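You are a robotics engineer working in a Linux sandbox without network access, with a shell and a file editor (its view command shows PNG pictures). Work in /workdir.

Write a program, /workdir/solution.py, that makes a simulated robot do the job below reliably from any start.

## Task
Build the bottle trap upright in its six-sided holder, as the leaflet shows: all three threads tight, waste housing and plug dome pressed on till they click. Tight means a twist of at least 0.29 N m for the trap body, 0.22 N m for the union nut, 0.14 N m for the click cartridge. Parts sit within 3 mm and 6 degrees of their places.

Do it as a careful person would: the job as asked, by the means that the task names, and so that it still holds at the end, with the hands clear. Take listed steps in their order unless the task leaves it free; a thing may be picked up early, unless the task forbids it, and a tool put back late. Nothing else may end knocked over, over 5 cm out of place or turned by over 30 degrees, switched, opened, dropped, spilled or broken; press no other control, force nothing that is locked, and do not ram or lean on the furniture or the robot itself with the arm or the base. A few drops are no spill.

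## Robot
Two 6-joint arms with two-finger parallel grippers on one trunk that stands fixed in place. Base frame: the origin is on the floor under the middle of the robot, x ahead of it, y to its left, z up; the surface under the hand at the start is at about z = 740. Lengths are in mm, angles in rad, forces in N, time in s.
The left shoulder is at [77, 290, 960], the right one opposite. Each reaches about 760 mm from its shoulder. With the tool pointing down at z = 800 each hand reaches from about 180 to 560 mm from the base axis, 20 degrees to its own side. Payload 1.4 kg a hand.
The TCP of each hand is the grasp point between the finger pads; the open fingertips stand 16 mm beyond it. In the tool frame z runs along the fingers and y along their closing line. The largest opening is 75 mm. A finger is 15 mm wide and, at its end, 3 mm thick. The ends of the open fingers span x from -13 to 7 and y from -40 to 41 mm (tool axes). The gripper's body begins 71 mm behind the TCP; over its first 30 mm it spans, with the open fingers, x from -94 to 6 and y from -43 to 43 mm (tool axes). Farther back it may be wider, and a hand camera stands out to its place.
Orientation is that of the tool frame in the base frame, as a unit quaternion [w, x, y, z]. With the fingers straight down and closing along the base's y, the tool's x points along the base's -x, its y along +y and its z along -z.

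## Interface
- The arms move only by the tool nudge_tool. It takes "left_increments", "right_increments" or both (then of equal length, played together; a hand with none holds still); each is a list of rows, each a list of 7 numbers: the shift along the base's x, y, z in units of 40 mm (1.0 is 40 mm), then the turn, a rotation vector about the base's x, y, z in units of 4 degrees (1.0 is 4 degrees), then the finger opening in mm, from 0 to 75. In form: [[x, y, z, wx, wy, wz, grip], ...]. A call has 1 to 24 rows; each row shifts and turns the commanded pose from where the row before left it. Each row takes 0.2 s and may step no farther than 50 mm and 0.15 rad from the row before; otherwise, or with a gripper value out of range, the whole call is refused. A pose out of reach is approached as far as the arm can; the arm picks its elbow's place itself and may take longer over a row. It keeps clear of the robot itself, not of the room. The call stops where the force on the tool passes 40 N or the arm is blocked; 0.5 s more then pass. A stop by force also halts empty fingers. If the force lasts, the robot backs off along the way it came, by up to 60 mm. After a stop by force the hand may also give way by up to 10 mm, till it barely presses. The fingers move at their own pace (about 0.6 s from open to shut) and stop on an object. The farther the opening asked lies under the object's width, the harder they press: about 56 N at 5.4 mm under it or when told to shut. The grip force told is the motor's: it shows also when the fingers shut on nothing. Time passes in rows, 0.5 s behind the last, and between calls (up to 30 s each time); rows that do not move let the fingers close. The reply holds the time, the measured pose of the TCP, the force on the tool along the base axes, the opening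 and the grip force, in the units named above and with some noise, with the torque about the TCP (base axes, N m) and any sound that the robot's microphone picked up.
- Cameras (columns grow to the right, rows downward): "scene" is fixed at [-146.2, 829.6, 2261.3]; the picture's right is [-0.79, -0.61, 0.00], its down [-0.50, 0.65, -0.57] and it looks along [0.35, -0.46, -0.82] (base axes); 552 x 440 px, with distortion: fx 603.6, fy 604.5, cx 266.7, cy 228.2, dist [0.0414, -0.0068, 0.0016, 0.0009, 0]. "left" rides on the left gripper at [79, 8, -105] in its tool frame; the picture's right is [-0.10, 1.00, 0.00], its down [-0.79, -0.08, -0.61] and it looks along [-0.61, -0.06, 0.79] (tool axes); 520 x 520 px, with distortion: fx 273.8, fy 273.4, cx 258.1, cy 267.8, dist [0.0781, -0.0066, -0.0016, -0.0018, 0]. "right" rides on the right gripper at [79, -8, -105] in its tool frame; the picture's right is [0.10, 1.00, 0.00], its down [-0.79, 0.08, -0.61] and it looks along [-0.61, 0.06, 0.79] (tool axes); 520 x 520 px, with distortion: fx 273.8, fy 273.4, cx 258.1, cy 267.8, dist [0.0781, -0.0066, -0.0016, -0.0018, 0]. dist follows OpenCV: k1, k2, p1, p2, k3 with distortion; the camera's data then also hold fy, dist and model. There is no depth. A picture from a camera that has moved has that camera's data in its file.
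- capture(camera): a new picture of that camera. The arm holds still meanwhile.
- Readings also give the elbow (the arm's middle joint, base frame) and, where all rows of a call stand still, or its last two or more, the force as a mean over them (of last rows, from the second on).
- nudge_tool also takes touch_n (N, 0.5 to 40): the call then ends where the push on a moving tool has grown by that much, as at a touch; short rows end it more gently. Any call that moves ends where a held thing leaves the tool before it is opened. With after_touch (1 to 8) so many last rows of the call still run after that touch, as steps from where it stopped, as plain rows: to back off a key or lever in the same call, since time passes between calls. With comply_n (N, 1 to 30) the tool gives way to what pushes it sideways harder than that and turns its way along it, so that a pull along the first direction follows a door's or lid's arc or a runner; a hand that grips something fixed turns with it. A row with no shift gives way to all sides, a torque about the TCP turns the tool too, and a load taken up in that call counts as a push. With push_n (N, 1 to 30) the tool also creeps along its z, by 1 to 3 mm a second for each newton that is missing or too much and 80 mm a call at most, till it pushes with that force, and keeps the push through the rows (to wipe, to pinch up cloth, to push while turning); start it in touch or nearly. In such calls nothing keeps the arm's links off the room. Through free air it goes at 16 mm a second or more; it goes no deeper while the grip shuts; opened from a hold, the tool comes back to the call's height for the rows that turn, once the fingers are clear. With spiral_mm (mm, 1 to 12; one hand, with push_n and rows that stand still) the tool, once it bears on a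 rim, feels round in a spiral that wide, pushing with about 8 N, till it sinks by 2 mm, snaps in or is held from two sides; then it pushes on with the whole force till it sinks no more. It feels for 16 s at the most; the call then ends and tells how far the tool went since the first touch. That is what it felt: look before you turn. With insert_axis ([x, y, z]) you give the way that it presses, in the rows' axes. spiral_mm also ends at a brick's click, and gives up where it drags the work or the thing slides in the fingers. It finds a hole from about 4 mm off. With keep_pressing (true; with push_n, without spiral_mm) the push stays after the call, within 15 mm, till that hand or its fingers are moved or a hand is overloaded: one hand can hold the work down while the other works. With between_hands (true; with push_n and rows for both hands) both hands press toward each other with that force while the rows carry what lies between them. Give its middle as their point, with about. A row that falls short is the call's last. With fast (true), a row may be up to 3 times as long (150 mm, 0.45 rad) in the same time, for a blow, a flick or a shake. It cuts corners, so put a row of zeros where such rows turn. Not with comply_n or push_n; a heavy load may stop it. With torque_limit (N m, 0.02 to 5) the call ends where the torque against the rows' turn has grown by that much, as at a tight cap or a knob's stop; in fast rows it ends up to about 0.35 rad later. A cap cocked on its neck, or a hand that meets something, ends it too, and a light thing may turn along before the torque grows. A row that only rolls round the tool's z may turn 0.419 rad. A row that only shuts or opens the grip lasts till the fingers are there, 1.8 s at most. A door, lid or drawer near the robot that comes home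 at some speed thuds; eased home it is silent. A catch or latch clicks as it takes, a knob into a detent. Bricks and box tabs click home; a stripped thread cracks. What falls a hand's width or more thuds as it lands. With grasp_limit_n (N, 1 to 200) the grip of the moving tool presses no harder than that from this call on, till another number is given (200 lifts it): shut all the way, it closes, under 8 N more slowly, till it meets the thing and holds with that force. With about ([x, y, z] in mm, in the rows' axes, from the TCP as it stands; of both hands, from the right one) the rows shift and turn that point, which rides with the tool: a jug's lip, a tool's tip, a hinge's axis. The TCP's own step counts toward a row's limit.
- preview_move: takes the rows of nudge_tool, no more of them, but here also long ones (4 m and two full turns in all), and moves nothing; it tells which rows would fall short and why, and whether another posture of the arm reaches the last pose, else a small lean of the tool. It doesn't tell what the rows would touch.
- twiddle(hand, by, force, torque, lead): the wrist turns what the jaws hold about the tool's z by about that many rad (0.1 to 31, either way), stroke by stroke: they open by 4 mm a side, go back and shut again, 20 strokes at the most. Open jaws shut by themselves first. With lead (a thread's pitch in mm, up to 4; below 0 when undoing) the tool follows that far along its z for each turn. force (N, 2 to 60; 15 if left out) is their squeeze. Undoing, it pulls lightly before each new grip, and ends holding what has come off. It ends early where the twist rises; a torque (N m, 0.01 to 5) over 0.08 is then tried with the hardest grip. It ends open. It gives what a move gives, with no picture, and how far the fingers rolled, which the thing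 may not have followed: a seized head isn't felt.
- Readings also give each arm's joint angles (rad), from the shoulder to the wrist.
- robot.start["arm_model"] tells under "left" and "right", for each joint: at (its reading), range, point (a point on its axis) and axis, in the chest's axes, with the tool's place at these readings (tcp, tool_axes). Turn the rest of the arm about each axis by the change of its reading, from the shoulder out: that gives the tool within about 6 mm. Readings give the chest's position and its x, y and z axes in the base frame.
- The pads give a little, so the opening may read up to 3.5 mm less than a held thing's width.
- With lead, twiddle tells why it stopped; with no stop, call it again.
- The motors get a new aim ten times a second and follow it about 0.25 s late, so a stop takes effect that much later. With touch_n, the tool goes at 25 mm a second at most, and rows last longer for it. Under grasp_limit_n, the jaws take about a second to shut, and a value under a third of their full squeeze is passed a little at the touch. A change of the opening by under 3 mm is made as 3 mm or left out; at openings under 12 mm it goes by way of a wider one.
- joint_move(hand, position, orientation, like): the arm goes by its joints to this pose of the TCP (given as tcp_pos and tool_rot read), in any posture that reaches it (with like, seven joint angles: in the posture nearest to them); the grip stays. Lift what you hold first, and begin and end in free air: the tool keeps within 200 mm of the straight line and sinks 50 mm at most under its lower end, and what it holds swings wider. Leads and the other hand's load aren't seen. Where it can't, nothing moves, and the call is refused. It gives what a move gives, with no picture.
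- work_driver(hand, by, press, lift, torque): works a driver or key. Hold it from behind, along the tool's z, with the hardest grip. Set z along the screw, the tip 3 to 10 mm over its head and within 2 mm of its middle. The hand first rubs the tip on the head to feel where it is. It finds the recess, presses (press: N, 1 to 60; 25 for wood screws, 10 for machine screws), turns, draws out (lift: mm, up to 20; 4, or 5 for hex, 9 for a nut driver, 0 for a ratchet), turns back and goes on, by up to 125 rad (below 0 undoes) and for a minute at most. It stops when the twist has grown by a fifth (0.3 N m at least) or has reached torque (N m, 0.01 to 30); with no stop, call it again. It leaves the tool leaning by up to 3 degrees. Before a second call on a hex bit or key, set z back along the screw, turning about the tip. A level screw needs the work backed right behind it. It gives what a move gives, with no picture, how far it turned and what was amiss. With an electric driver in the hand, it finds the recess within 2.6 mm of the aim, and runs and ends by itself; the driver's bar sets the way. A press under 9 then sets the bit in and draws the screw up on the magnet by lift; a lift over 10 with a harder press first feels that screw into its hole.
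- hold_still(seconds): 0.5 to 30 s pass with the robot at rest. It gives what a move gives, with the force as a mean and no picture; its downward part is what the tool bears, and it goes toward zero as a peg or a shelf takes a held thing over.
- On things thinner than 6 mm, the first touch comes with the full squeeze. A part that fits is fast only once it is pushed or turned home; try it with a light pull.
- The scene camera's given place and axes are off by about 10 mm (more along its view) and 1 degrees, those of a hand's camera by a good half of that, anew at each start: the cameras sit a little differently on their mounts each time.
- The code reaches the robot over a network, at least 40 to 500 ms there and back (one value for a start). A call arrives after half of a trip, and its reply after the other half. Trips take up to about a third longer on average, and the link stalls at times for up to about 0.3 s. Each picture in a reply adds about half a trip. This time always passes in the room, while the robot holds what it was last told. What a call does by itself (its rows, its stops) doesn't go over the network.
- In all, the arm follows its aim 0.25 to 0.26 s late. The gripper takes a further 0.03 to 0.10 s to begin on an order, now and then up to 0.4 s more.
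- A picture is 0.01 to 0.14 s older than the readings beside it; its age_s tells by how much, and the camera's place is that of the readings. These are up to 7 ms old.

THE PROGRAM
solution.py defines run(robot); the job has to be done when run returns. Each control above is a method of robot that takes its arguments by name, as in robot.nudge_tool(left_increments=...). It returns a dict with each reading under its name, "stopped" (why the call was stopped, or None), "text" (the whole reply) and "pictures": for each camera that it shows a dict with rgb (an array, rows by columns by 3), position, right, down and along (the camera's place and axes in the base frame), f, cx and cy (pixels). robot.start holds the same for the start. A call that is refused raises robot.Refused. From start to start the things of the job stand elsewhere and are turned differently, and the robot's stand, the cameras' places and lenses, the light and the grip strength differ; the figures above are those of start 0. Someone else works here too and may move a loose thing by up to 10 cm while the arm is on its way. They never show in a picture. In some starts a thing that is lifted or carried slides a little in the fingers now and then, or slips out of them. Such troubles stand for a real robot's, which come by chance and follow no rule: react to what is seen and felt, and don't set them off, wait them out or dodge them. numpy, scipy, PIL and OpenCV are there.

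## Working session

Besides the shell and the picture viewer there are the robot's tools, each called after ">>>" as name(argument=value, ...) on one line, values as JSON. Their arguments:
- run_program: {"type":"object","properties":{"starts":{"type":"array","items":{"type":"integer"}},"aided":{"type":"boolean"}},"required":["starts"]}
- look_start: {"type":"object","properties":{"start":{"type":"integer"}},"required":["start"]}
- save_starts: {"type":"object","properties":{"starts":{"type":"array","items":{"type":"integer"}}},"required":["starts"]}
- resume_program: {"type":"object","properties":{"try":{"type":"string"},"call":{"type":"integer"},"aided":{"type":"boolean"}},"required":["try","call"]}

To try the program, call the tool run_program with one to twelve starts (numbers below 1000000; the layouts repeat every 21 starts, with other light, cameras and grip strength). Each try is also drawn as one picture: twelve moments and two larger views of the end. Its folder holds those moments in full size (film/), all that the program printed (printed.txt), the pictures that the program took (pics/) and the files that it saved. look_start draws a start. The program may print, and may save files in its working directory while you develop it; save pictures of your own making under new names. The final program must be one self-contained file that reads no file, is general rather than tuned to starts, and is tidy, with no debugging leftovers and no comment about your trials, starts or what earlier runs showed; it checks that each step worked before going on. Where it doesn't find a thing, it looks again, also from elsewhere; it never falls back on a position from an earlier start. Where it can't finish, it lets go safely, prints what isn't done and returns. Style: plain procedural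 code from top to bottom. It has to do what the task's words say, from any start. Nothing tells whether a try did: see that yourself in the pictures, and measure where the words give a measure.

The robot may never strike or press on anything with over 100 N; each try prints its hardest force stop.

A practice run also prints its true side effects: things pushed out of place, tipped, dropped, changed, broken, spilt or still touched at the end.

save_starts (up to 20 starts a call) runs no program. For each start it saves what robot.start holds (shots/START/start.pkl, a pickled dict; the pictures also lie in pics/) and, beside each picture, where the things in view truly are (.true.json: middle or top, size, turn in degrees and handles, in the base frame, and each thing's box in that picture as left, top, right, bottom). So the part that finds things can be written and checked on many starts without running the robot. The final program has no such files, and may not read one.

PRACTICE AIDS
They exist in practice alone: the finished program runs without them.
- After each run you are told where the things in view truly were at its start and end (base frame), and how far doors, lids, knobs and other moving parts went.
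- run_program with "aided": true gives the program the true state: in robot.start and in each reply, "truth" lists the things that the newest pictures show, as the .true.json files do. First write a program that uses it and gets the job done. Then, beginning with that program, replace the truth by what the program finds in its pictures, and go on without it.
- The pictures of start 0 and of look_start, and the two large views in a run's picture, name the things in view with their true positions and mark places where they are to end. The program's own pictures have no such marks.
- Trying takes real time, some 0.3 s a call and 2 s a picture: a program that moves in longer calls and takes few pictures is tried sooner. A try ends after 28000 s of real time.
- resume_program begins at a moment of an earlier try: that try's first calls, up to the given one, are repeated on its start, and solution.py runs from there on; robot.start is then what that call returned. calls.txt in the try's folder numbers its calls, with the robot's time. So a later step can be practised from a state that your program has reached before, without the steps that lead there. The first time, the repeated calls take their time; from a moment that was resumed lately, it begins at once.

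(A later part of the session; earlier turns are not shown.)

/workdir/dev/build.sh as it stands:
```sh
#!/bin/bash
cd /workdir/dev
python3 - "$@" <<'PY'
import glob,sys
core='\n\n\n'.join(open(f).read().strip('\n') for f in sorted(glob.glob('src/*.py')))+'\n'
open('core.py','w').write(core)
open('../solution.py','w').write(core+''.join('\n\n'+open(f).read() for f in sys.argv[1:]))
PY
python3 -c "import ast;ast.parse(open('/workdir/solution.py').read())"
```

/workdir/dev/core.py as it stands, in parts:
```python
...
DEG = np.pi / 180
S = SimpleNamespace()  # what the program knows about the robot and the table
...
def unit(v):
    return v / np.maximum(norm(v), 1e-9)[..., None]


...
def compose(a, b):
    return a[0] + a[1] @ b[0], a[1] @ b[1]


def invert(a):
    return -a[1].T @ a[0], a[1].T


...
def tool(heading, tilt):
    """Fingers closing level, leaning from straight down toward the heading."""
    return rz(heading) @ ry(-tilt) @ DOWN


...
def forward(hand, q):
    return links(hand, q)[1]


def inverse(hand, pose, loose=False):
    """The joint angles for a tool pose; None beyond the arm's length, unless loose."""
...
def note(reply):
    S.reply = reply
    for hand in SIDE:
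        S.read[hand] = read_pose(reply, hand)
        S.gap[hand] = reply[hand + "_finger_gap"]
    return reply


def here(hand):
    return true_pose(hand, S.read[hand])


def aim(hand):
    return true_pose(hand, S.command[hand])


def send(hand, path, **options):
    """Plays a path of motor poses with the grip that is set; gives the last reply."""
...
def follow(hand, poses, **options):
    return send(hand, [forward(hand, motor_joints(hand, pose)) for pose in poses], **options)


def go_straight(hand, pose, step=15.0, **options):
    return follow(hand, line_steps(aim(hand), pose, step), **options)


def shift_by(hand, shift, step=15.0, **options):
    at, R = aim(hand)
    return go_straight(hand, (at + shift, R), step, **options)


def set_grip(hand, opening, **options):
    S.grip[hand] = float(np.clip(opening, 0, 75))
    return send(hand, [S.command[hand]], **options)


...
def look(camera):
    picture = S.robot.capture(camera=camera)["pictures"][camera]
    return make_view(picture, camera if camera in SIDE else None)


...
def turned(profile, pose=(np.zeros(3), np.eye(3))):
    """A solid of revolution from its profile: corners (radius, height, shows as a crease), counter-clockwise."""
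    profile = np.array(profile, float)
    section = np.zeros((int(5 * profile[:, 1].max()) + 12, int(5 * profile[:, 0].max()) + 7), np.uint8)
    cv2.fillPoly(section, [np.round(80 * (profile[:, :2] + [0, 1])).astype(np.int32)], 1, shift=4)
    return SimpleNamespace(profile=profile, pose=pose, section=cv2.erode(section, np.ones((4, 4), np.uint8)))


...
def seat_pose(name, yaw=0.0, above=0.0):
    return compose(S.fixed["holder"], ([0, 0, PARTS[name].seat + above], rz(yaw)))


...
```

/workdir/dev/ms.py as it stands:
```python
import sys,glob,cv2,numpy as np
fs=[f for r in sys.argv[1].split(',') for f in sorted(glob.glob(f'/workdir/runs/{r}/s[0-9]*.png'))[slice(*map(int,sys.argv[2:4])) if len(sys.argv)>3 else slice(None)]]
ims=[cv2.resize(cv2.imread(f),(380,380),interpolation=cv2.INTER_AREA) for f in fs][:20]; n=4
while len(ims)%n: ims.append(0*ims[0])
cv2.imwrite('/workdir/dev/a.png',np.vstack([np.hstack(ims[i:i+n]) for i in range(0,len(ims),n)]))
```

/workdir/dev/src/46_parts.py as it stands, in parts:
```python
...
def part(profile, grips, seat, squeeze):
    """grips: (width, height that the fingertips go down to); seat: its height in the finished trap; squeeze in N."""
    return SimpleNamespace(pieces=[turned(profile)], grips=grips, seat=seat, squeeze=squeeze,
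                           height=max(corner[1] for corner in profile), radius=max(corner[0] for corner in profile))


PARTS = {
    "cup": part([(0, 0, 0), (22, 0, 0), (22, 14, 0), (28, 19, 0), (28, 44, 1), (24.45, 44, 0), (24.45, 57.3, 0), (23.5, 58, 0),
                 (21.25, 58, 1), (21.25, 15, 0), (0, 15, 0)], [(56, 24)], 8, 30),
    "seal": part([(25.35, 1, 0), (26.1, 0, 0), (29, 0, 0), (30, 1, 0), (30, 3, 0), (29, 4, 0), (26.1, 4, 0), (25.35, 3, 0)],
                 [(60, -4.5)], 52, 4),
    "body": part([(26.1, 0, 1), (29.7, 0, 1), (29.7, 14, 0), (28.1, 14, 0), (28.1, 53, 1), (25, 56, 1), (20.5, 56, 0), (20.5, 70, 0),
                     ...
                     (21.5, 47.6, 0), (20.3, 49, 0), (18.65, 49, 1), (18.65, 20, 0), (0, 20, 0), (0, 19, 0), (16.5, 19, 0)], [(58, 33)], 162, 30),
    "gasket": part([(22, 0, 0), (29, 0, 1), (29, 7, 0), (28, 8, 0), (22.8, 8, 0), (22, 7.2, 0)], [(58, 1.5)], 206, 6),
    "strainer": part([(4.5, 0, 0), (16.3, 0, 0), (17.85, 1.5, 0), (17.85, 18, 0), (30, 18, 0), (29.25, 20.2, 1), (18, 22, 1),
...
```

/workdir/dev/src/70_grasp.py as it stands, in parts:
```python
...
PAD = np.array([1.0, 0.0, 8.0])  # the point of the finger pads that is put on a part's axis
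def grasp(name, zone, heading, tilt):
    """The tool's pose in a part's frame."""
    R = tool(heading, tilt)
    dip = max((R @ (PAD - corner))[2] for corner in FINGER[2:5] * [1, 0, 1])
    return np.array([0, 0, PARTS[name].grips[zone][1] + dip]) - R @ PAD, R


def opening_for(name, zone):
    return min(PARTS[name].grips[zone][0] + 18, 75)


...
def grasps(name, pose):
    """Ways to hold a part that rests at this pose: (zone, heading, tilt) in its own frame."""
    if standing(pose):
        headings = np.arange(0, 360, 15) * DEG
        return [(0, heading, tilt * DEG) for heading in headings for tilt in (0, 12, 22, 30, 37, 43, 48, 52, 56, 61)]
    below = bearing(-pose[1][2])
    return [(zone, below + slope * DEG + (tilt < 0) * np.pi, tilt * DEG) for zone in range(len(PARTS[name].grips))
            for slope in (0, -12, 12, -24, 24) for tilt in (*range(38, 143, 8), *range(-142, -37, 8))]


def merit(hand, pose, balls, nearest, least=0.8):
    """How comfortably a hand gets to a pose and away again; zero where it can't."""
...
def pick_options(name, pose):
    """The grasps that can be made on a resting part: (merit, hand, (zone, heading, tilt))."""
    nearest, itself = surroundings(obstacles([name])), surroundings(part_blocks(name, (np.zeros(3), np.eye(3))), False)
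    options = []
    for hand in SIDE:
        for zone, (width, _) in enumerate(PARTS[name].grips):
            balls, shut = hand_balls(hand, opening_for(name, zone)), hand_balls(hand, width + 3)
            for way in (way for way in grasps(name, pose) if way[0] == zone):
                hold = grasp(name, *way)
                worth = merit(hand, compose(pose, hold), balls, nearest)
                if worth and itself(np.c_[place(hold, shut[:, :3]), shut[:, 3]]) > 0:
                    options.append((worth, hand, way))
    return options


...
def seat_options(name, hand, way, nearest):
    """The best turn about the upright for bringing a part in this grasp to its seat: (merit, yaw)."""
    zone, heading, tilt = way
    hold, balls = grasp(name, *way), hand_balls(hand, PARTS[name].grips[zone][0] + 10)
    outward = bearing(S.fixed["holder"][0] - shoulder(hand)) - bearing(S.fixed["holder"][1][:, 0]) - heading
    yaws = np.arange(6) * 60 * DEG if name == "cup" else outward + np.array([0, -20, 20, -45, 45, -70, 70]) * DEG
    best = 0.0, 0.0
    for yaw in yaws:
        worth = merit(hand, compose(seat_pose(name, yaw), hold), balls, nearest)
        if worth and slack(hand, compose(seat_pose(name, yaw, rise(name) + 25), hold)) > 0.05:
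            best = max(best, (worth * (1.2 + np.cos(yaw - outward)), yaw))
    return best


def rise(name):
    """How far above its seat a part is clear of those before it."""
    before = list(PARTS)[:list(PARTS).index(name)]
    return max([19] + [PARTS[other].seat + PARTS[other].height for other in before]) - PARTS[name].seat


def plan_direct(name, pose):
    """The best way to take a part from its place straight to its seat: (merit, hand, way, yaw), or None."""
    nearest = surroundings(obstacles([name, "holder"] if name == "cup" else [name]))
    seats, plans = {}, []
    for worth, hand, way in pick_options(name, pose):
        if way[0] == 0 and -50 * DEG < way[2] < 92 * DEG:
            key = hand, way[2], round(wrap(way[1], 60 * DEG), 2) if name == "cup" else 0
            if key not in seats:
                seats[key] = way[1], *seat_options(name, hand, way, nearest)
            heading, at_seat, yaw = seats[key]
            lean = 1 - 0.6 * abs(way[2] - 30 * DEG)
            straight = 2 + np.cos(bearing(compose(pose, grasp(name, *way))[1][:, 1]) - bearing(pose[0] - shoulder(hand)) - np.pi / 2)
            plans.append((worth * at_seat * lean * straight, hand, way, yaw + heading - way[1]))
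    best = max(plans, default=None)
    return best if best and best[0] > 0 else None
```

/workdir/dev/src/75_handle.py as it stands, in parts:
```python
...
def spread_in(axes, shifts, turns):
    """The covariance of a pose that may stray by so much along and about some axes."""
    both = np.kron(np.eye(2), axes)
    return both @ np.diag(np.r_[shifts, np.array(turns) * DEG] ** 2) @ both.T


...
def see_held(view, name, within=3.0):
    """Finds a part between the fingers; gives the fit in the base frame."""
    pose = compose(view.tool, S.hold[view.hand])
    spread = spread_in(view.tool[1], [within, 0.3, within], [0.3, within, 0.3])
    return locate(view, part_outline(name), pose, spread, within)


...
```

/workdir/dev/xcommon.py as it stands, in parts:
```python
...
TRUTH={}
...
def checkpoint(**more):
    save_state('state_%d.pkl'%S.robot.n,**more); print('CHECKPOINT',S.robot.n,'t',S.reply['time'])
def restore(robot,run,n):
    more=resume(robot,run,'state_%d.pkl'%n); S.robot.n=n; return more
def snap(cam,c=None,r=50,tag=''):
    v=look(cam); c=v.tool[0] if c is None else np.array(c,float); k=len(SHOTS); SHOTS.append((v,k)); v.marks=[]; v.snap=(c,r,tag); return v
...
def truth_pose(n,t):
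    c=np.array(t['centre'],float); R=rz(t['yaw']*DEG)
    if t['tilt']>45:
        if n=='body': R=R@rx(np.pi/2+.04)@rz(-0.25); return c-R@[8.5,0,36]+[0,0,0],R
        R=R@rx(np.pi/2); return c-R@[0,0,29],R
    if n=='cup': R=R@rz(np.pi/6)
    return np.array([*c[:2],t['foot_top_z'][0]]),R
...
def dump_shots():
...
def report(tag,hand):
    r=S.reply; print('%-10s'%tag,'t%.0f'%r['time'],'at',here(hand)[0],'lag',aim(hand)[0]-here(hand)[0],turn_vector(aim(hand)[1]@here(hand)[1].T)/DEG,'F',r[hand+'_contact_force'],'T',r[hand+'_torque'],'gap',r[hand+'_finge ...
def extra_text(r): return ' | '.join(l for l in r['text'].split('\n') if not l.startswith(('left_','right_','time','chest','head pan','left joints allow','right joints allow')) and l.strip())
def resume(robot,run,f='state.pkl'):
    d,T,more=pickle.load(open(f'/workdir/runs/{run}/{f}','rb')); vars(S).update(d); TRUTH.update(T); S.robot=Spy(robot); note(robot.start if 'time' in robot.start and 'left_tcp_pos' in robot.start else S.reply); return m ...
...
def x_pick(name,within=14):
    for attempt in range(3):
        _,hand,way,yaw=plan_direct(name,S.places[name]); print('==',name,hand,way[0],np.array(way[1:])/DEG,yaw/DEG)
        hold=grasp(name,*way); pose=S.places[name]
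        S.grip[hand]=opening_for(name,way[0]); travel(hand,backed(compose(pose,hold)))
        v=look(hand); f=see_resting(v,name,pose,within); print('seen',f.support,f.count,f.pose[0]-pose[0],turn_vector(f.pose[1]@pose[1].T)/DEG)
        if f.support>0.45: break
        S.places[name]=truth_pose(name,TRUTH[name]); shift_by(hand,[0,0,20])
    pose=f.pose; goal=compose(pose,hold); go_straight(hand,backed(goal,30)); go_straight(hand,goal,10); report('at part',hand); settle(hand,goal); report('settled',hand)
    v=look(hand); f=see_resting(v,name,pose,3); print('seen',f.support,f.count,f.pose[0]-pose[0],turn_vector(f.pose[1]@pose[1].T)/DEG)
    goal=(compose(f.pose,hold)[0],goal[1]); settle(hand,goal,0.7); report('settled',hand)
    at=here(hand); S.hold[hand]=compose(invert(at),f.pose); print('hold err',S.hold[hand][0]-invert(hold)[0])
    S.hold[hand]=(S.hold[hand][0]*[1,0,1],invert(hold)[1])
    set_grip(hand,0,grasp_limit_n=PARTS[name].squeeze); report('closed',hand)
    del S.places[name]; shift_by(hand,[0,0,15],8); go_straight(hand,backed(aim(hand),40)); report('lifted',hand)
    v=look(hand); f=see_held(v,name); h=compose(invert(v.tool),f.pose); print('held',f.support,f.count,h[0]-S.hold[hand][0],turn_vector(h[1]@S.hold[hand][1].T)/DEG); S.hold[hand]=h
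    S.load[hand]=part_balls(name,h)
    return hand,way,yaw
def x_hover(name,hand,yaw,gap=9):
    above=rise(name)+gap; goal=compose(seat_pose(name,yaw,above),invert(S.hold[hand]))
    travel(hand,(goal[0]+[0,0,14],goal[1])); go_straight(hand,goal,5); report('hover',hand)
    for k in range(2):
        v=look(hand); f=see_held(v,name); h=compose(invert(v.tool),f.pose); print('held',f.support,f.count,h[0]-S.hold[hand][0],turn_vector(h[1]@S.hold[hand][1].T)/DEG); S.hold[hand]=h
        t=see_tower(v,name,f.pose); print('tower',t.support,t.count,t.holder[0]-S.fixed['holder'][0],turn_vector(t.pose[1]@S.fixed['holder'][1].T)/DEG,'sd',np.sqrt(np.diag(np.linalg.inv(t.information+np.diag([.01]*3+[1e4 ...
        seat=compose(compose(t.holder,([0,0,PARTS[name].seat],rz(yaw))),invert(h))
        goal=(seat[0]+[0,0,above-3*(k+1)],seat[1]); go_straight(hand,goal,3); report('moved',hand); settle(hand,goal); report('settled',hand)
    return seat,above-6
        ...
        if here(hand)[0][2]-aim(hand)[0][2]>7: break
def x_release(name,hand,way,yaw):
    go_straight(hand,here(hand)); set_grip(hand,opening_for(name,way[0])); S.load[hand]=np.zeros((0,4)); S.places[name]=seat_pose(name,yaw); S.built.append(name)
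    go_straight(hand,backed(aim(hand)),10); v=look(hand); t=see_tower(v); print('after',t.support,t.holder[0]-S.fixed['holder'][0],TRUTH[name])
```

View /workdir/dev/a.png

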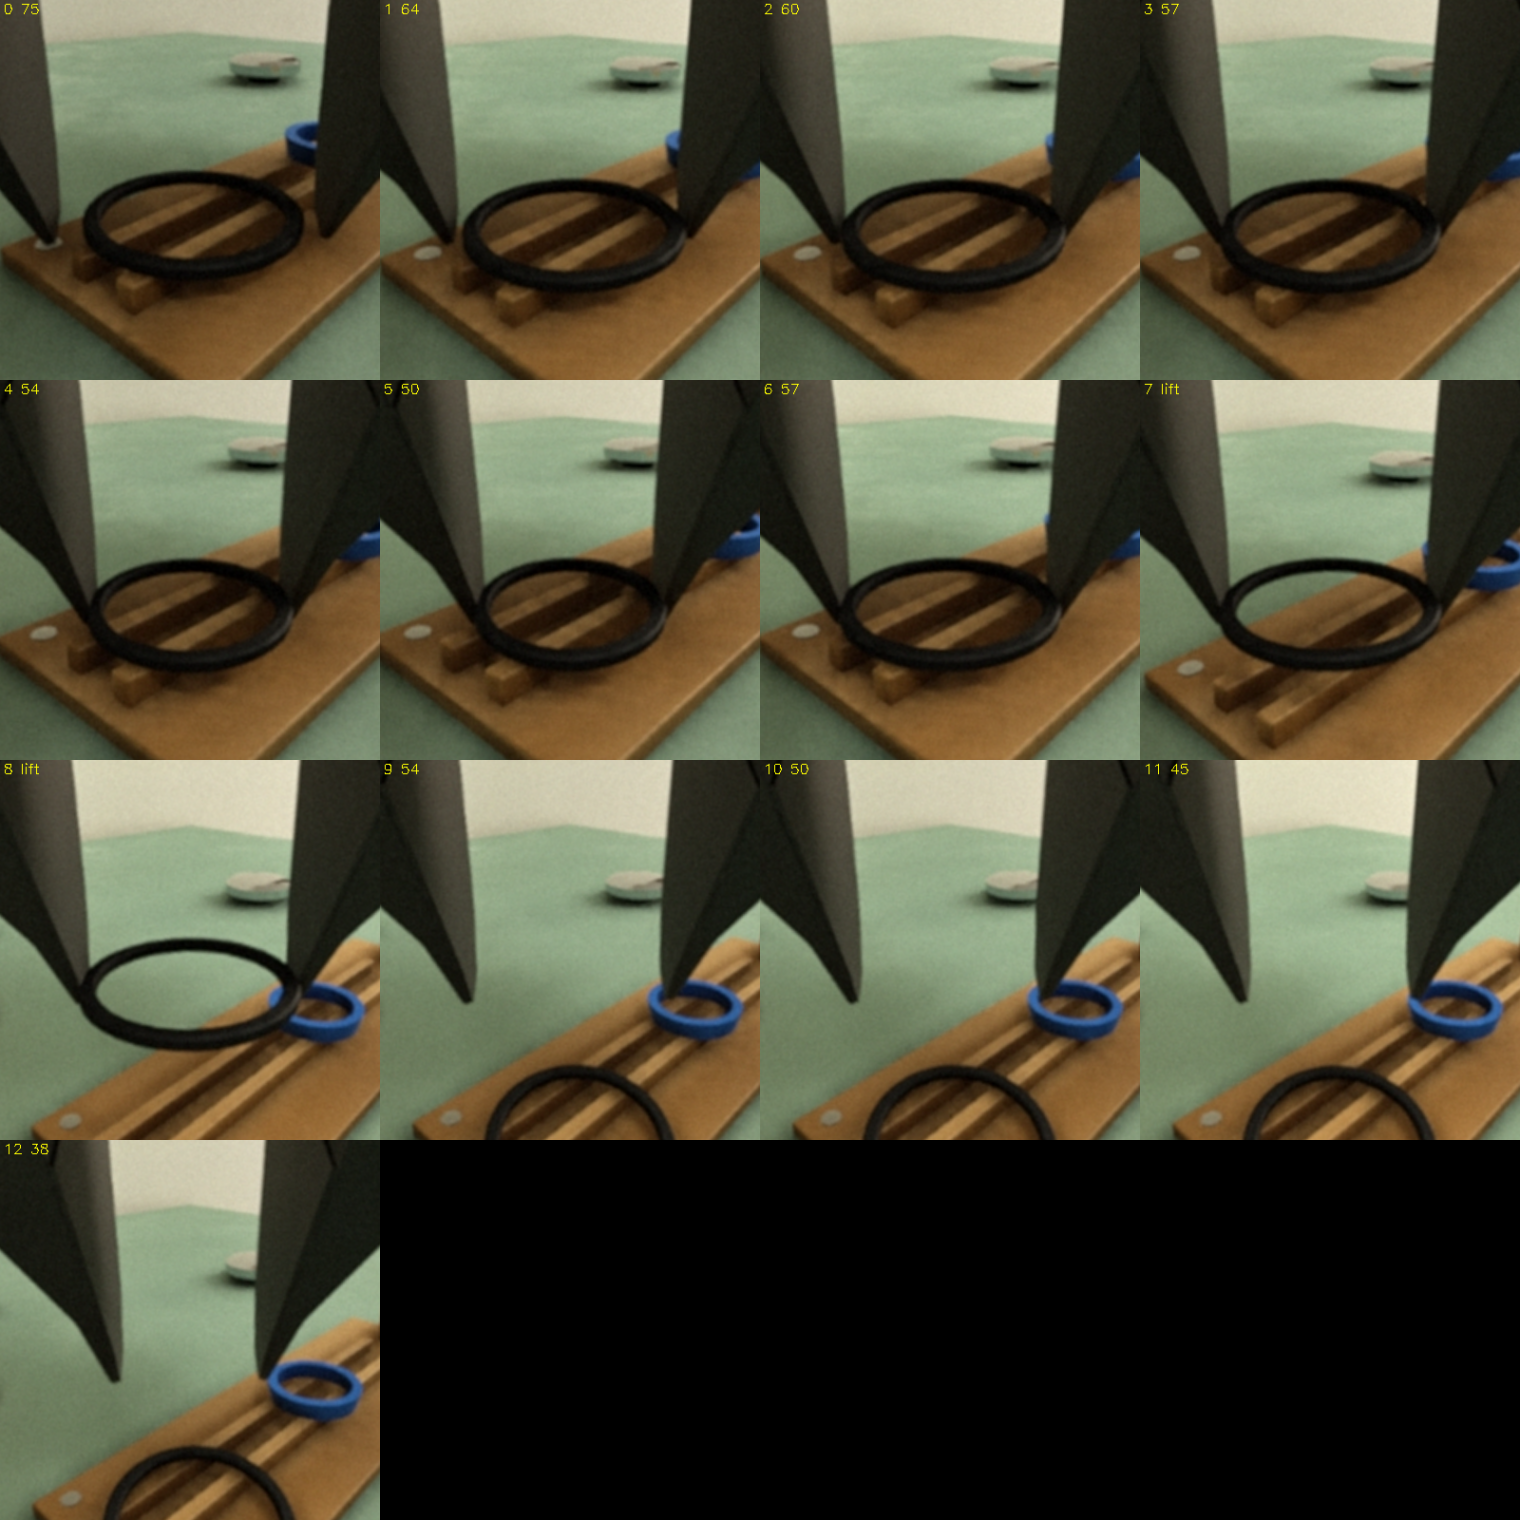

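```bash
cd /workdir/dev; cat > e5.py <<'E'
def run(robot):
    try:
        resume(robot,'008_start19'); S.robot.n=108; hand='left'
        S.command=dict(S.read); S.built=['cup']; S.places['cup']=seat_pose('cup',60*DEG); del S.places['seal']
        S.grip[hand]=75; report('start',hand); home=aim(hand); home=(home[0]+[0,0,-1.5],home[1])
        for g in (59,58,57,56,55,53,50,59,58,57,56,55):
            go_straight(hand,home,8)
            set_grip(hand,g,grasp_limit_n=200); a=(S.gap[hand],S.reply[hand+'_grasp_force'])
            shift_by(hand,[0,0,10],8); 
            at,R=aim(hand); follow(hand,[(at+d,R) for d in ([20,0,0],[-10,0,0],[0,20,0],[0,-10,0],[0,0,0])])
            look(hand); t=TRUTH['seal']; print(g,a,(S.gap[hand],S.reply[hand+'_grasp_force']),t['centre'],t['tilt'],t['size'],S.reply['stopped'],extra_text(S.reply))
            go_straight(hand,home,8); set_grip(hand,72)
    finally: dump_shots()
E
./build.sh xcommon.py e5.py
```

```text
(no output)
```

>>> resume_program(try="008_start19", call=108, aided=true)

```text
start 19: the program ran to its end; ended at 262 s after 84 calls; force stops 0; side effects: none; picture: runs/010_start19/film.png
truly, at the start (base frame, mm): trap cup middle [647.0, 428.0, 769.0], turned 82.0 degrees; cup seal middle [465.0, -67.0, 756.0], turned -90.0 degrees; dip tube middle [522.0, 420.0, 790.0], turned -92.0 degrees; cone washer middle [463.0, -145.0, 758.0], turned -93.0 degrees; basin gasket middle [607.0, -31.0, 744.0], turned -7.0 degrees; waste strainer middle [302.0, -277.0, 751.0], turned 104.0 degrees; trap body middle [423.0, 502.0, 766.0], turned 141.0 degrees; union nut middle [358.0, 261.0, 752.0], turned 175.0 degrees; waste housing middle [365.0, 160.0, 764.0], turned -86.0 degrees; click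 cartridge middle [410.0, 5.0, 751.0], turned -144.0 degrees; plug dome middle [616.0, -311.0, 751.0], turned 50.0 degrees
truly, at the end (base frame, mm): trap cup middle [520.0, 100.0, 777.0], turned 30.0 degrees; cup seal middle [478.0, -55.0, 754.0], turned -86.0 degrees; dip tube middle [522.0, 420.0, 790.0], turned -92.0 degrees; cone washer middle [463.0, -145.0, 758.0], turned -93.0 degrees; basin gasket middle [607.0, -31.0, 744.0], turned -7.0 degrees; waste strainer middle [302.0, -277.0, 751.0], turned 104.0 degrees; trap body middle [423.0, 502.0, 766.0], turned 141.0 degrees; waste housing middle [365.0, 160.0, 764.0], turned -86.0 degrees; click cartridge middle [410.0, 5.0, 751.0], turned -144.0 degrees; plug dome middle [616.0, -311.0, 751.0], turned 50.0 degrees; leaflet middle [813.0, 90.0, 873.0], turned -95.0 degrees
start      t168 at [464.69 -66.84 763.9 ] lag [0. 0. 0.] [0. 0. 0.] F [3.5, -2.6, -0.7] T [0.02, 0.02, 0.0] gap 73.7 0.1  
59 (58.6, 0.1) (58.6, 0.0) [471.0, -66.0, 758.0] 17 [60.0, 60.0, 4.0] None 
58 (57.8, 0.1) (57.8, 0.1) [476.0, -60.0, 754.0] 13 [60.0, 60.0, 4.0] None 
57 (56.7, 0.2) (56.7, 0.1) [477.0, -57.0, 754.0] 12 [60.0, 60.0, 4.0] None 
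56 (55.6, 0.2) (55.6, 0.1) [477.0, -56.0, 754.0] 12 [60.0, 60.0, 4.0] None 
55 (54.8, 0.1) (54.8, 0.1) [477.0, -56.0, 754.0] 12 [60.0, 60.0, 4.0] None 
53 (52.7, 0.1) (52.7, 0.1) [477.0, -56.0, 754.0] 12 [60.0, 60.0, 4.0] None 
50 (49.7, 0.3) (49.7, 0.0) [477.0, -56.0, 754.0] 12 [60.0, 60.0, 4.0] None 
59 (58.6, 0.0) (58.6, 0.0) [477.0, -56.0, 754.0] 12 [60.0, 60.0, 4.0] None 
58 (57.8, 0.1) (57.8, 0.0) [477.0, -56.0, 754.0] 12 [60.0, 60.0, 4.0] None 
57 (56.7, 0.1) (56.7, 0.1) [477.0, -56.0, 754.0] 12 [60.0, 60.0, 4.0] None 
56 (55.9, 0.4) (55.6, 0.1) [477.0, -56.0, 754.0] 12 [60.0, 60.0, 4.0] None 
55 (54.8, 0.2) (54.8, 0.1) [477.0, -56.0, 754.0] 12 [60.0, 60.0, 4.0] None
```

```bash
cd /workdir/dev; python3 - <<'E'
s=open('src/46_parts.py').read()
s=s.replace('''    """grips: (width, height that the fingertips go down to); seat: its height in the finished trap; squeeze in N."""
    return SimpleNamespace(pieces=[turned(profile)], grips=grips, seat=seat, squeeze=squeeze,''','''    """grips: (width, height that the fingertips go down to, distance from the axis); seat: its height in the trap; squeeze in N."""
    return SimpleNamespace(pieces=[turned(profile)], grips=[(*grip, 0)[:3] for grip in grips], seat=seat, squeeze=squeeze,''')
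s=s.replace("[(60, -4.5)], 52, 4)","[(4.6, -1.5, 27.7), (4.6, -1.5, -27.7)], 52, 12)")
s=s.replace("[(58, 1.5)], 206, 6)","[(7, 2.5, 25.5), (7, 2.5, -25.5)], 208, 12)")
open('src/46_parts.py','w').write(s)
s=open('src/70_grasp.py').read()
s=s.replace('''    return np.array([0, 0, PARTS[name].grips[zone][1] + dip]) - R @ PAD, R''','''    _, height, aside = PARTS[name].grips[zone]
    return np.array([0, 0, height + dip]) - R @ PAD + aside * R[:, 1], R''')
s=s.replace('''        return [(0, heading, tilt * DEG) for heading in headings for tilt in (0, 12, 22, 30, 37, 43, 48, 52, 56, 61)]''','''        zones = [zone for zone, grip in enumerate(PARTS[name].grips) if zone == 0 or grip[2]]
        return [(zone, heading, tilt * DEG) for zone in zones for heading in headings for tilt in (0, 12, 22, 30, 37, 43, 48, 52, 56, 61)]''')
s=s.replace("for zone, (width, _) in enumerate(PARTS[name].grips):","for zone, (width, _, aside) in enumerate(PARTS[name].grips):")
s=s.replace("if worth and itself(","if worth and (aside or itself(").replace("shut[:, 3]]) > 0:","shut[:, 3]]) > 0):")
s=s.replace("worth = merit(hand, compose(seat_pose(name, yaw), hold), balls, nearest)","worth = merit(hand, compose(seat_pose(name, yaw, rise(name) + 5 if PARTS[name].grips[zone][2] else 0), hold), balls, nearest)")
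s=s.replace("if way[0] == 0 and -50","if (way[0] == 0 or PARTS[name].grips[way[0]][2]) and -50").replace("key = hand, way[2], round","key = hand, way[0], way[2], round")
s=s.replace("lean = 1 - 0.6 * abs(way[2] - 30 * DEG)","lean = 1 - 0.6 * abs(way[2] - (12 if PARTS[name].grips[way[0]][2] else 30) * DEG)")
open('src/70_grasp.py','w').write(s)
s=open('src/75_handle.py').read()
s=s.replace("    spread = spread_in(view.tool[1], [within, 0.3, within], [0.3, within, 0.3])\n","    loose = within if PARTS[name].grips[0][2] else 0.3\n    spread = spread_in(view.tool[1], [within, loose, within], [loose, within, loose])\n")
open('src/75_handle.py','w').write(s)
s=open('xcommon.py').read()
s=s.replace("S.hold[hand]=(S.hold[hand][0]*[1,0,1],invert(hold)[1])","S.hold[hand]=(S.hold[hand][0]*[1,0,1]+invert(hold)[0]*[0,1,0],invert(hold)[1])")
s=s.replace("def x_release(name,hand,way,yaw):\n    go_straight(hand,here(hand)); set_grip(hand,opening_for(name,way[0]));","def x_release(name,hand,way,yaw):\n    go_straight(hand,here(hand)); set_grip(hand,opening_for(name,way[0]) if not PARTS[name].grips[0][2] else 14);")
s=s.replace("above=rise(name)+gap; goal=compose(seat_pose(name,yaw,above),invert(S.hold[hand]))","above=rise(name)+gap; goal=compose(seat_pose(name,yaw,above),invert(S.hold[hand]))")
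open('xcommon.py','w').write(s)
E
sed -n 88,99p ../runs/008_start19/calls.txt
cat > e5.py <<'E'
def run(robot):
    try:
        resume(robot,'008_start19'); S.robot.n=96; hand='left'
        S.command=dict(S.read); S.built=['cup']; S.places['cup']=seat_pose('cup',60*DEG); S.places['seal']=truth_pose('seal',dict(TRUTH['seal'],centre=[468,-70,756]))
        S.grip[hand]=74; report('start',hand); checkpoint()
        name='seal'; hand,way,yaw=x_pick(name); print(TRUTH[name]); seat,above=x_hover(name,hand,yaw); print(TRUTH[name]); checkpoint(seat=seat,way=way,yaw=yaw)
        snap(hand); x_release(name,hand,way,yaw); checkpoint()
    finally: dump_shots()
E
./build.sh xcommon.py e5.py
```

```text
88 146.5 s nudge_tool
89 147.4 s nudge_tool
90 148.4 s nudge_tool
91 149.3 s nudge_tool
92 150.3 s nudge_tool
93 151.4 s nudge_tool
94 153.2 s nudge_tool
95 153.4 s capture
96 157.2 s nudge_tool
97 157.5 s capture
98 159.0 s nudge_tool
99 160.3 s nudge_tool
```

>>> resume_program(try="008_start19", call=96, aided=true)

```text
start 19: the program ran to its end; ended at 195 s after 34 calls; force stops 0; side effects: none; picture: runs/011_start19/film.png
truly, at the start (base frame, mm): trap cup middle [647.0, 428.0, 769.0], turned 82.0 degrees; cup seal middle [465.0, -67.0, 756.0], turned -90.0 degrees; dip tube middle [522.0, 420.0, 790.0], turned -92.0 degrees; cone washer middle [463.0, -145.0, 758.0], turned -93.0 degrees; basin gasket middle [607.0, -31.0, 744.0], turned -7.0 degrees; waste strainer middle [302.0, -277.0, 751.0], turned 104.0 degrees; trap body middle [423.0, 502.0, 766.0], turned 141.0 degrees; union nut middle [358.0, 261.0, 752.0], turned 175.0 degrees; waste housing middle [365.0, 160.0, 764.0], turned -86.0 degrees; click cartridge middle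 [410.0, 5.0, 751.0], turned -144.0 degrees; plug dome middle [616.0, -311.0, 751.0], turned 50.0 degrees
truly, at the end (base frame, mm): trap cup middle [520.0, 100.0, 777.0], turned 30.0 degrees; cup seal middle [516.0, 104.0, 801.0], turned -13.0 degrees; dip tube middle [522.0, 420.0, 790.0], turned -92.0 degrees; cone washer middle [463.0, -145.0, 758.0], turned -93.0 degrees; basin gasket middle [607.0, -31.0, 744.0], turned -7.0 degrees; waste strainer middle [302.0, -277.0, 751.0], turned 104.0 degrees; union nut middle [358.0, 261.0, 752.0], turned 175.0 degrees; waste housing middle [365.0, 160.0, 764.0], turned -86.0 degrees; click cartridge middle [410.0, 5.0, 751.0], turned -144.0 degrees; plug dome middle [616.0, -311.0, 751.0], turned 50.0 degrees; leaflet middle [813.0, 90.0, 873.0], turned -95.0 degrees
OINT 96 t 157.2
== seal left 0 [ 0. 30.] -22.97949334957397
seen 0.779510677428354 126 [-0.41  0.77 -2.31] [-0.04  0.03  0.  ]
at part    t163 at [493.32 -64.42 766.2 ] lag [ 1.98 -1.67  0.27] [0.08 0.21 0.01] F [0.0, 0.1, 0.5] T [-0.04, 0.0, -0.05] gap 23.8 0.2  
settled    t167 at [496.15 -66.76 767.16] lag [0.34 0.1  0.26] [-0.    0.17 -0.19] F [0.6, -1.0, 0.3] T [-0.03, 0.0, 0.0] gap 23.8 0.1  
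seen 0.7285416763895814 113 [-1.39 -0.87  0.59] [-0.22  0.09  0.  ]
settled    t171 at [493.5  -66.63 767.26] lag [ 1.53 -1.72  2.16] [-0.15  0.26 -0.25] F [7.4, -4.8, -0.5] T [0.02, 0.01, -0.02] gap 23.8 0.0  
hold err [-0.19  0.35  0.24]
closed     t174 at [493.82 -67.15 769.65] lag [ 1.22 -1.2  -0.22] [-0.05  0.2  -0.15] F [-3.6, 2.9, 0.1] T [-0.01, -0.01, 0.02] gap 3.2 27.7  
lifted     t176 at [494.35 -52.26 817.93] lag [ 0.77 -1.28  3.62] [-0.38  0.01 -0.34] F [-4.1, 1.8, -2.1] T [0.03, -0.07, 0.04] gap 3.2 27.4  
held 0.6978364666832004 106 [-2.65 -0.44  3.76] [ 2.23 -0.98 -1.29]
{'name': 'cup seal', 'centre': [463.0, -57.0, 805.0], 'size': [60.0, 60.0, 4.0], 'yaw': -82.0, 'tilt': 2, 'foot_top_z': [802.0, 808.0]}
hover      t181 at [525.3  126.96 832.14] lag [ 2.43 -2.1   1.06] [-0.05 -0.06  0.15] F [0.4, 0.5, 0.3] T [0.01, 0.03, 0.0] gap 3.2 27.2  
held 0.7037121953902677 105 [ 0.11 -0.2   0.13] [ 0.13  0.12 -0.07]
tower 0.716435811149834 155 [-0.21  1.27 -1.37] [0.23 0.37 0.  ] sd [0.2  0.17 0.2 ]
moved      t183 at [525.99 127.67 829.06] lag [ 1.59 -1.4   0.01] [ 0.08 -0.12  0.04] F [0.0, -0.3, 1.8] T [0.0, 0.06, 0.0] gap 3.2 27.3  
settled    t187 at [527.96 126.24 829.43] lag [-0.06 -1.07  0.73] [ 0.06 -0.04 -0.07] F [0.5, -0.7, 0.9] T [-0.02, 0.0, -0.03] gap 3.2 27.0  
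held 0.6955230373704202 106 [-0.11 -0.06  0.2 ] [0.   0.06 0.  ]
tower 0.6660715510471069 151 [-0.81  0.63 -1.07] [0.18 0.36 0.  ] sd [0.19 0.17 0.2 ]
moved      t188 at [526.06 127.54 825.56] lag [ 0.75 -1.79  0.92] [-0.2  -0.13 -0.27] F [0.8, -1.4, 0.6] T [0.04, 0.0, 0.04] gap 3.2 27.7  
settled    t190 at [526.56 126.04 826.46] lag [ 1.21 -1.71  0.59] [-0.33 -0.03  0.01] F [1.0, 0.1, 0.4] T [0.0, 0.05, -0.01] gap 3.2 27.6  
{'name': 'cup seal', 'centre': [518.0, 103.0, 813.0], 'size': [60.0, 60.0, 4.0], 'yaw': -16.0, 'tilt': 1, 'foot_top_z': [810.0, 816.0]}
CHECKPOINT 125 t 190.4
after 0.5114629751827889 [-1.22  0.96  0.95] {'name': 'cup seal', 'centre': [516.0, 104.0, 801.0], 'size': [60.0, 60.0, 4.0], 'yaw': -13.0, 'tilt': 29, 'foot_top_z': [781.0, 822.0]}
CHECKPOINT 130 t 194.8
```

```bash
cd /workdir/dev; python3 ms.py 011_start19
```

```text
(no output)
```

View /workdir/dev/a.png

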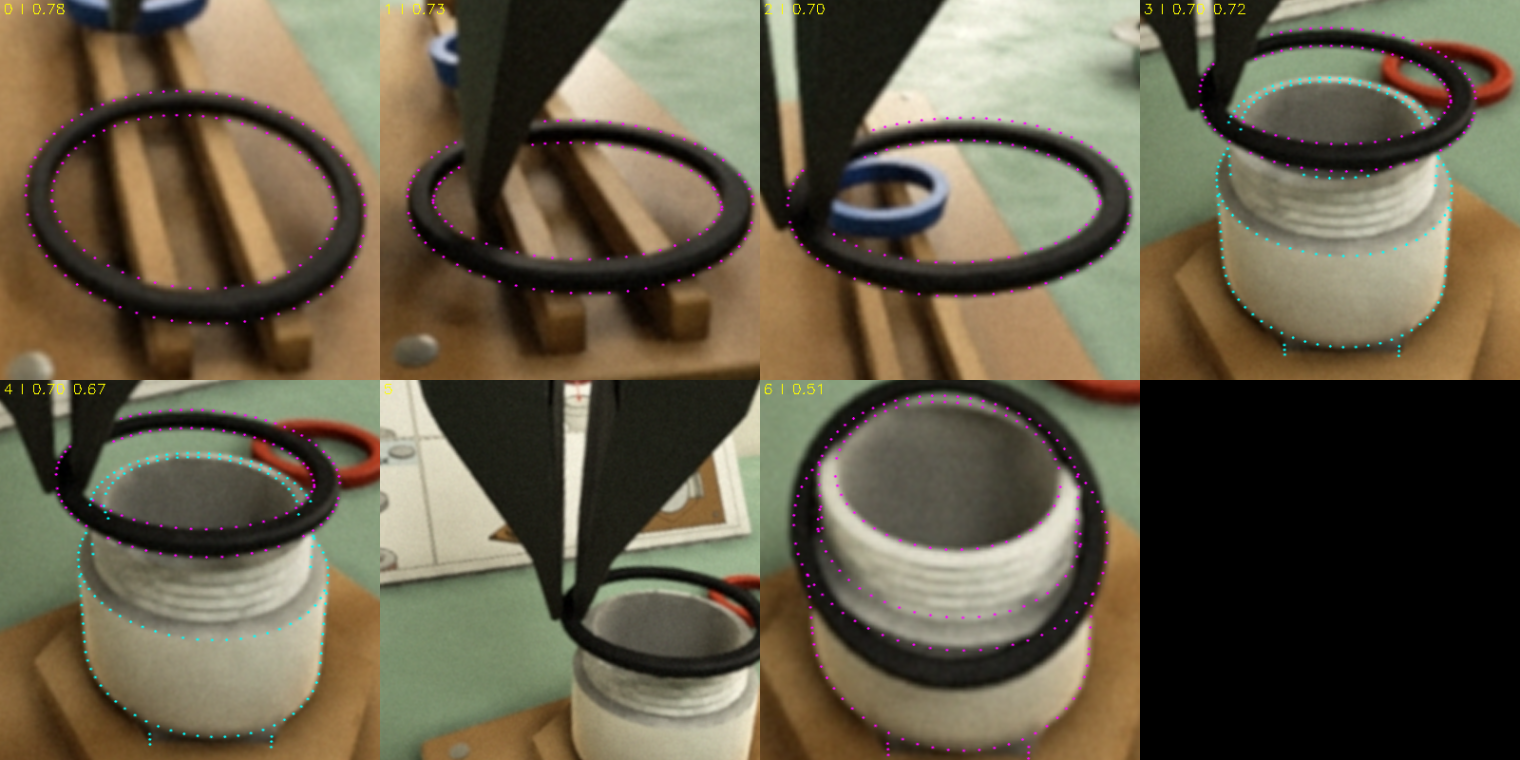

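```bash
cd /workdir/dev
cat > e5.py <<'E'
def run(robot):
    more=restore(robot,'011_start19',125); hand='left'; rng=np.random.default_rng(0)
    shift_by(hand,[0,0,40]); home=aim(hand)
    def lag(): return aim(hand)[0]-here(hand)[0]
    def dq(): return (inverse(hand,S.command[hand])-inverse(hand,S.read[hand]))*1000
    np.set_printoptions(precision=1)
    for k in range(4):
        go_straight(hand,(home[0]+10*unit(rng.normal(size=3)),home[1])); out=[lag()]; print('plain',lag(),dq())
        for j in range(3): send(hand,[S.command[hand]]); print('   again',lag(),dq())
        note(S.robot.hold_still(seconds=2)); print('   still',lag(),dq())
        send(hand,[S.command[hand]]*8); print('   8rows',lag(),dq())
    for amp in (0.008,0.016):
      for k in range(5):
        go_straight(hand,(home[0]+10*unit(rng.normal(size=3)),home[1])); a=lag(); q=inverse(hand,S.command[hand])
        send(hand,[forward(hand,q+amp*np.array([1,1,-1,1,1,1])*(-1)**j*(1-j/8)) for j in range(9)]); b=lag(); c=dq()
        send(hand,[S.command[hand]]); print('dither',amp,a,b,lag(),c)
    for ax in (0,1,2):
        p=here(hand)[0]; out=[]
        for j in range(10): shift_by(hand,np.eye(3)[ax]*(0.7 if j<5 else -0.7)); out.append(here(hand)[0]-p)
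        print('steps',ax); print(np.array(out).T)
E
./build.sh xcommon.py e5.py
```

```text
(no output)
```

>>> resume_program(try="011_start19", call=125, aided=true)

```text
start 19: the program ran to its end; ended at 302 s after 85 calls; force stops 0; side effects: bt seal is still touched; picture: runs/012_start19/film.png
truly, at the start (base frame, mm): trap cup middle [647.0, 428.0, 769.0], turned 82.0 degrees; cup seal middle [465.0, -67.0, 756.0], turned -90.0 degrees; dip tube middle [522.0, 420.0, 790.0], turned -92.0 degrees; cone washer middle [463.0, -145.0, 758.0], turned -93.0 degrees; basin gasket middle [607.0, -31.0, 744.0], turned -7.0 degrees; waste strainer middle [302.0, -277.0, 751.0], turned 104.0 degrees; trap body middle [423.0, 502.0, 766.0], turned 141.0 degrees; union nut middle [358.0, 261.0, 752.0], turned 175.0 degrees; waste housing middle [365.0, 160.0, 764.0], turned -86.0 degrees; click cartridge middle [410.0, 5.0, 751.0], turned -144.0 degrees; plug dome middle [616.0, -311.0, 751.0], turned 50.0 degrees
truly, at the end (base frame, mm): trap cup middle [520.0, 100.0, 777.0], turned 30.0 degrees; cup seal middle [524.0, 97.0, 858.0], turned -15.0 degrees; cone washer middle [463.0, -145.0, 758.0], turned -93.0 degrees; basin gasket middle [607.0, -31.0, 744.0], turned -7.0 degrees; waste strainer middle [302.0, -277.0, 751.0], turned 104.0 degrees; union nut middle [358.0, 261.0, 752.0], turned 175.0 degrees; waste housing middle [365.0, 160.0, 764.0], turned -86.0 degrees; click cartridge middle [410.0, 5.0, 751.0], turned -144.0 degrees; plug dome middle [616.0, -311.0, 751.0], turned 50.0 degrees; leaflet middle [813.0, 90.0, 873.0], turned -95.0 degrees
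.2 -2.8  1.3] [  2.8  11.  -22.5   7.3   2.7   9.6]
   again [ 3.2 -2.8  1.2] [  2.8  11.1 -22.3   7.    2.7   9.6]
   still [ 3.1 -2.7  1.2] [  2.7  10.6 -21.4   6.7   2.7   9.5]
   8rows [ 3.1 -2.7  1.2] [  2.7  10.6 -21.4   6.7   2.7   9.5]
plain [ 2.4 -2.6  1.6] [  0.9   5.9 -15.    4.   -6.2   3.6]
   again [ 2.4 -2.6  1.4] [  1.5   8.3 -19.1   8.3  -4.2   4.2]
   again [ 2.4 -2.7  1.4] [  1.7   8.5 -19.4   8.4  -4.1   4.3]
   again [ 2.3 -2.7  1.4] [  1.1   6.2 -14.8   3.4  -6.1   3.8]
   still [ 2.3 -2.7  1.5] [  1.1   6.1 -15.1   3.7  -6.1   3.8]
   8rows [ 2.3 -2.7  1.5] [  1.1   6.1 -15.1   3.7  -6.1   3.8]
plain [ 1.8 -2.6  3.5] [  3.2   0.9 -14.1   7.1   1.4  10.3]
   again [ 1.9 -2.5  3.6] [  2.9   1.  -14.6   7.5   1.3  10.1]
   again [ 2.  -2.5  3.6] [  2.8   1.3 -15.2   7.8   1.2  10. ]
   again [ 2.  -2.5  3.6] [  2.8   1.3 -15.2   7.8   1.2  10. ]
   still [ 2.  -2.5  3.5] [  2.8   1.5 -15.    7.4   1.2  10. ]
   8rows [ 2.1 -2.5  3.5] [  2.7   1.8 -15.6   7.6   1.2   9.9]
dither 0.008 [ 1.3 -1.8  2. ] [ 1.4 -1.6  2. ] [ 1.4 -1.6  2. ] [  1.1   2.6 -12.2   7.5  -1.5   5. ]
dither 0.008 [ 0.7 -1.5  0.6] [ 1.  -1.2  0.8] [ 1.  -1.2  0.8] [ 1.4  0.9 -3.5 -1.5  0.2  0.4]
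dither 0.008 [ 1.1 -1.1  0.2] [ 0.7 -1.4  0.4] [ 0.8 -1.4  0.4] [ 1.7  4.  -8.5  4.9 -1.7 -0.4]
dither 0.008 [ 1.3 -1.8  0.4] [ 0.9 -1.8  0.3] [ 0.9 -1.8  0.3] [ 1.6  4.9 -9.6  4.1 -2.7  1.8]
dither 0.008 [ 2.4 -1.5  1.2] [ 1.7 -2.1  1.8] [ 1.6 -2.1  1.7] [  1.7   4.6 -14.6   7.3  -3.5  -2.3]
dither 0.016 [ 2.4 -0.5  1. ] [ 1.  -1.4  0.1] [ 1.  -1.4  0.1] [  2.3   5.7 -10.1   4.9   2.2   3.3]
dither 0.016 [ 1.  -1.3 -0.3] [ 1.7 -1.5  1. ] [ 1.8 -1.5  1. ] [  0.6   5.  -11.9   4.9  -3.1  -1.2]
dither 0.016 [ 1.2 -1.8  0.9] [ 1.5 -0.9  0.3] [ 1.5 -0.9  0.3] [-0.5  4.4 -8.2  1.4 -3.2  1.8]
dither 0.016 [ 2.8 -2.5  1.7] [ 1.5 -1.3  0.8] [ 1.5 -1.4  0.8] [ 2.   3.4 -7.8  0.5  2.6  2.4]
dither 0.016 [ 1.8 -0.6  0.9] [ 1.  -0.8  0.9] [ 1.  -0.8  0.8] [  0.9   5.5 -13.5  10.    1.    2.2]
steps 0
[[ 1.4  1.3  2.4  2.5  3.8  3.6  1.   1.   1.  -0.3]
 [ 0.2  0.2  0.1  0.1 -0.  -0.4  0.1  0.2  0.2  0.4]
 [ 0.9  0.7  0.4  0.4  1.2  1.4 -1.8 -0.4 -0.5 -1.6]]
steps 1
[[-0.7 -0.6 -0.4 -0.1  0.1  0.3  1.6  1.6  1.2  1.2]
 [ 0.2  0.9  2.4  2.9  3.6  2.2  1.9  1.8  0.7  0.7]
 [ 0.3  0.1  0.1  0.   0.1  1.1  1.8  1.9  1.5  1.5]]
steps 2
[[-0.1 -0.9 -0.4 -0.2  0.3 -1.2 -2.  -1.6 -1.7 -1.2]
 [-0.2 -0.5 -0.3 -0.4 -1.2 -0.6 -0.5 -0.8 -0.8 -0. ]
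 [ 0.2  0.3  0.8  2.   4.   2.1  1.1  0.9  0.9  0.3]]
```

```bash
cd /workdir; cat runs/012_start19/printed.txt
```

```text
plain [ 2.3 -2.9  3. ] [  2.2   7.  -23.2  13.5  -3.    6.5]
   again [ 2.2 -2.8  2.7] [  2.9   7.1 -22.2  12.8  -0.8   6.6]
   again [ 2.2 -2.8  2.6] [  2.9   7.2 -22.   12.4  -0.8   6.6]
   again [ 2.2 -2.7  2.6] [  2.7   7.1 -21.7  12.3  -0.9   6.4]
   still [ 2.1 -2.7  2.5] [  2.7   6.8 -20.9  11.8  -0.8   6.5]
   8rows [ 2.3 -2.6  2.6] [  2.4   7.3 -22.1  12.5  -1.    6.2]
plain [ 3.2 -2.9  1.3] [  3.   11.1 -22.8   7.4   2.8   9.8]
   again [ 3.2 -2.8  1.3] [  2.8  11.  -22.5   7.3   2.7   9.6]
   again [ 3.2 -2.8  1.3] [  2.8  11.  -22.5   7.3   2.7   9.6]
   again [ 3.2 -2.8  1.2] [  2.8  11.1 -22.3   7.    2.7   9.6]
   still [ 3.1 -2.7  1.2] [  2.7  10.6 -21.4   6.7   2.7   9.5]
   8rows [ 3.1 -2.7  1.2] [  2.7  10.6 -21.4   6.7   2.7   9.5]
plain [ 2.4 -2.6  1.6] [  0.9   5.9 -15.    4.   -6.2   3.6]
   again [ 2.4 -2.6  1.4] [  1.5   8.3 -19.1   8.3  -4.2   4.2]
   again [ 2.4 -2.7  1.4] [  1.7   8.5 -19.4   8.4  -4.1   4.3]
   again [ 2.3 -2.7  1.4] [  1.1   6.2 -14.8   3.4  -6.1   3.8]
   still [ 2.3 -2.7  1.5] [  1.1   6.1 -15.1   3.7  -6.1   3.8]
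   8rows [ 2.3 -2.7  1.5] [  1.1   6.1 -15.1   3.7  -6.1   3.8]
plain [ 1.8 -2.6  3.5] [  3.2   0.9 -14.1   7.1   1.4  10.3]
   again [ 1.9 -2.5  3.6] [  2.9   1.  -14.6   7.5   1.3  10.1]
   again [ 2.  -2.5  3.6] [  2.8   1.3 -15.2   7.8   1.2  10. ]
   again [ 2.  -2.5  3.6] [  2.8   1.3 -15.2   7.8   1.2  10. ]
   still [ 2.  -2.5  3.5] [  2.8   1.5 -15.    7.4   1.2  10. ]
   8rows [ 2.1 -2.5  3.5] [  2.7   1.8 -15.6   7.6   1.2   9.9]
dither 0.008 [ 1.3 -1.8  2. ] [ 1.4 -1.6  2. ] [ 1.4 -1.6  2. ] [  1.1   2.6 -12.2   7.5  -1.5   5. ]
dither 0.008 [ 0.7 -1.5  0.6] [ 1.  -1.2  0.8] [ 1.  -1.2  0.8] [ 1.4  0.9 -3.5 -1.5  0.2  0.4]
dither 0.008 [ 1.1 -1.1  0.2] [ 0.7 -1.4  0.4] [ 0.8 -1.4  0.4] [ 1.7  4.  -8.5  4.9 -1.7 -0.4]
dither 0.008 [ 1.3 -1.8  0.4] [ 0.9 -1.8  0.3] [ 0.9 -1.8  0.3] [ 1.6  4.9 -9.6  4.1 -2.7  1.8]
dither 0.008 [ 2.4 -1.5  1.2] [ 1.7 -2.1  1.8] [ 1.6 -2.1  1.7] [  1.7   4.6 -14.6   7.3  -3.5  -2.3]
dither 0.016 [ 2.4 -0.5  1. ] [ 1.  -1.4  0.1] [ 1.  -1.4  0.1] [  2.3   5.7 -10.1   4.9   2.2   3.3]
dither 0.016 [ 1.  -1.3 -0.3] [ 1.7 -1.5  1. ] [ 1.8 -1.5  1. ] [  0.6   5.  -11.9   4.9  -3.1  -1.2]
dither 0.016 [ 1.2 -1.8  0.9] [ 1.5 -0.9  0.3] [ 1.5 -0.9  0.3] [-0.5  4.4 -8.2  1.4 -3.2  1.8]
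dither 0.016 [ 2.8 -2.5  1.7] [ 1.5 -1.3  0.8] [ 1.5 -1.4  0.8] [ 2.   3.4 -7.8  0.5  2.6  2.4]
dither 0.016 [ 1.8 -0.6  0.9] [ 1.  -0.8  0.9] [ 1.  -0.8  0.8] [  0.9   5.5 -13.5  10.    1.    2.2]
steps 0
[[ 1.4  1.3  2.4  2.5  3.8  3.6  1.   1.   1.  -0.3]
 [ 0.2  0.2  0.1  0.1 -0.  -0.4  0.1  0.2  0.2  0.4]
 [ 0.9  0.7  0.4  0.4  1.2  1.4 -1.8 -0.4 -0.5 -1.6]]
steps 1
[[-0.7 -0.6 -0.4 -0.1  0.1  0.3  1.6  1.6  1.2  1.2]
 [ 0.2  0.9  2.4  2.9  3.6  2.2  1.9  1.8  0.7  0.7]
 [ 0.3  0.1  0.1  0.   0.1  1.1  1.8  1.9  1.5  1.5]]
steps 2
[[-0.1 -0.9 -0.4 -0.2  0.3 -1.2 -2.  -1.6 -1.7 -1.2]
 [-0.2 -0.5 -0.3 -0.4 -1.2 -0.6 -0.5 -0.8 -0.8 -0. ]
 [ 0.2  0.3  0.8  2.   4.   2.1  1.1  0.9  0.9  0.3]]
```

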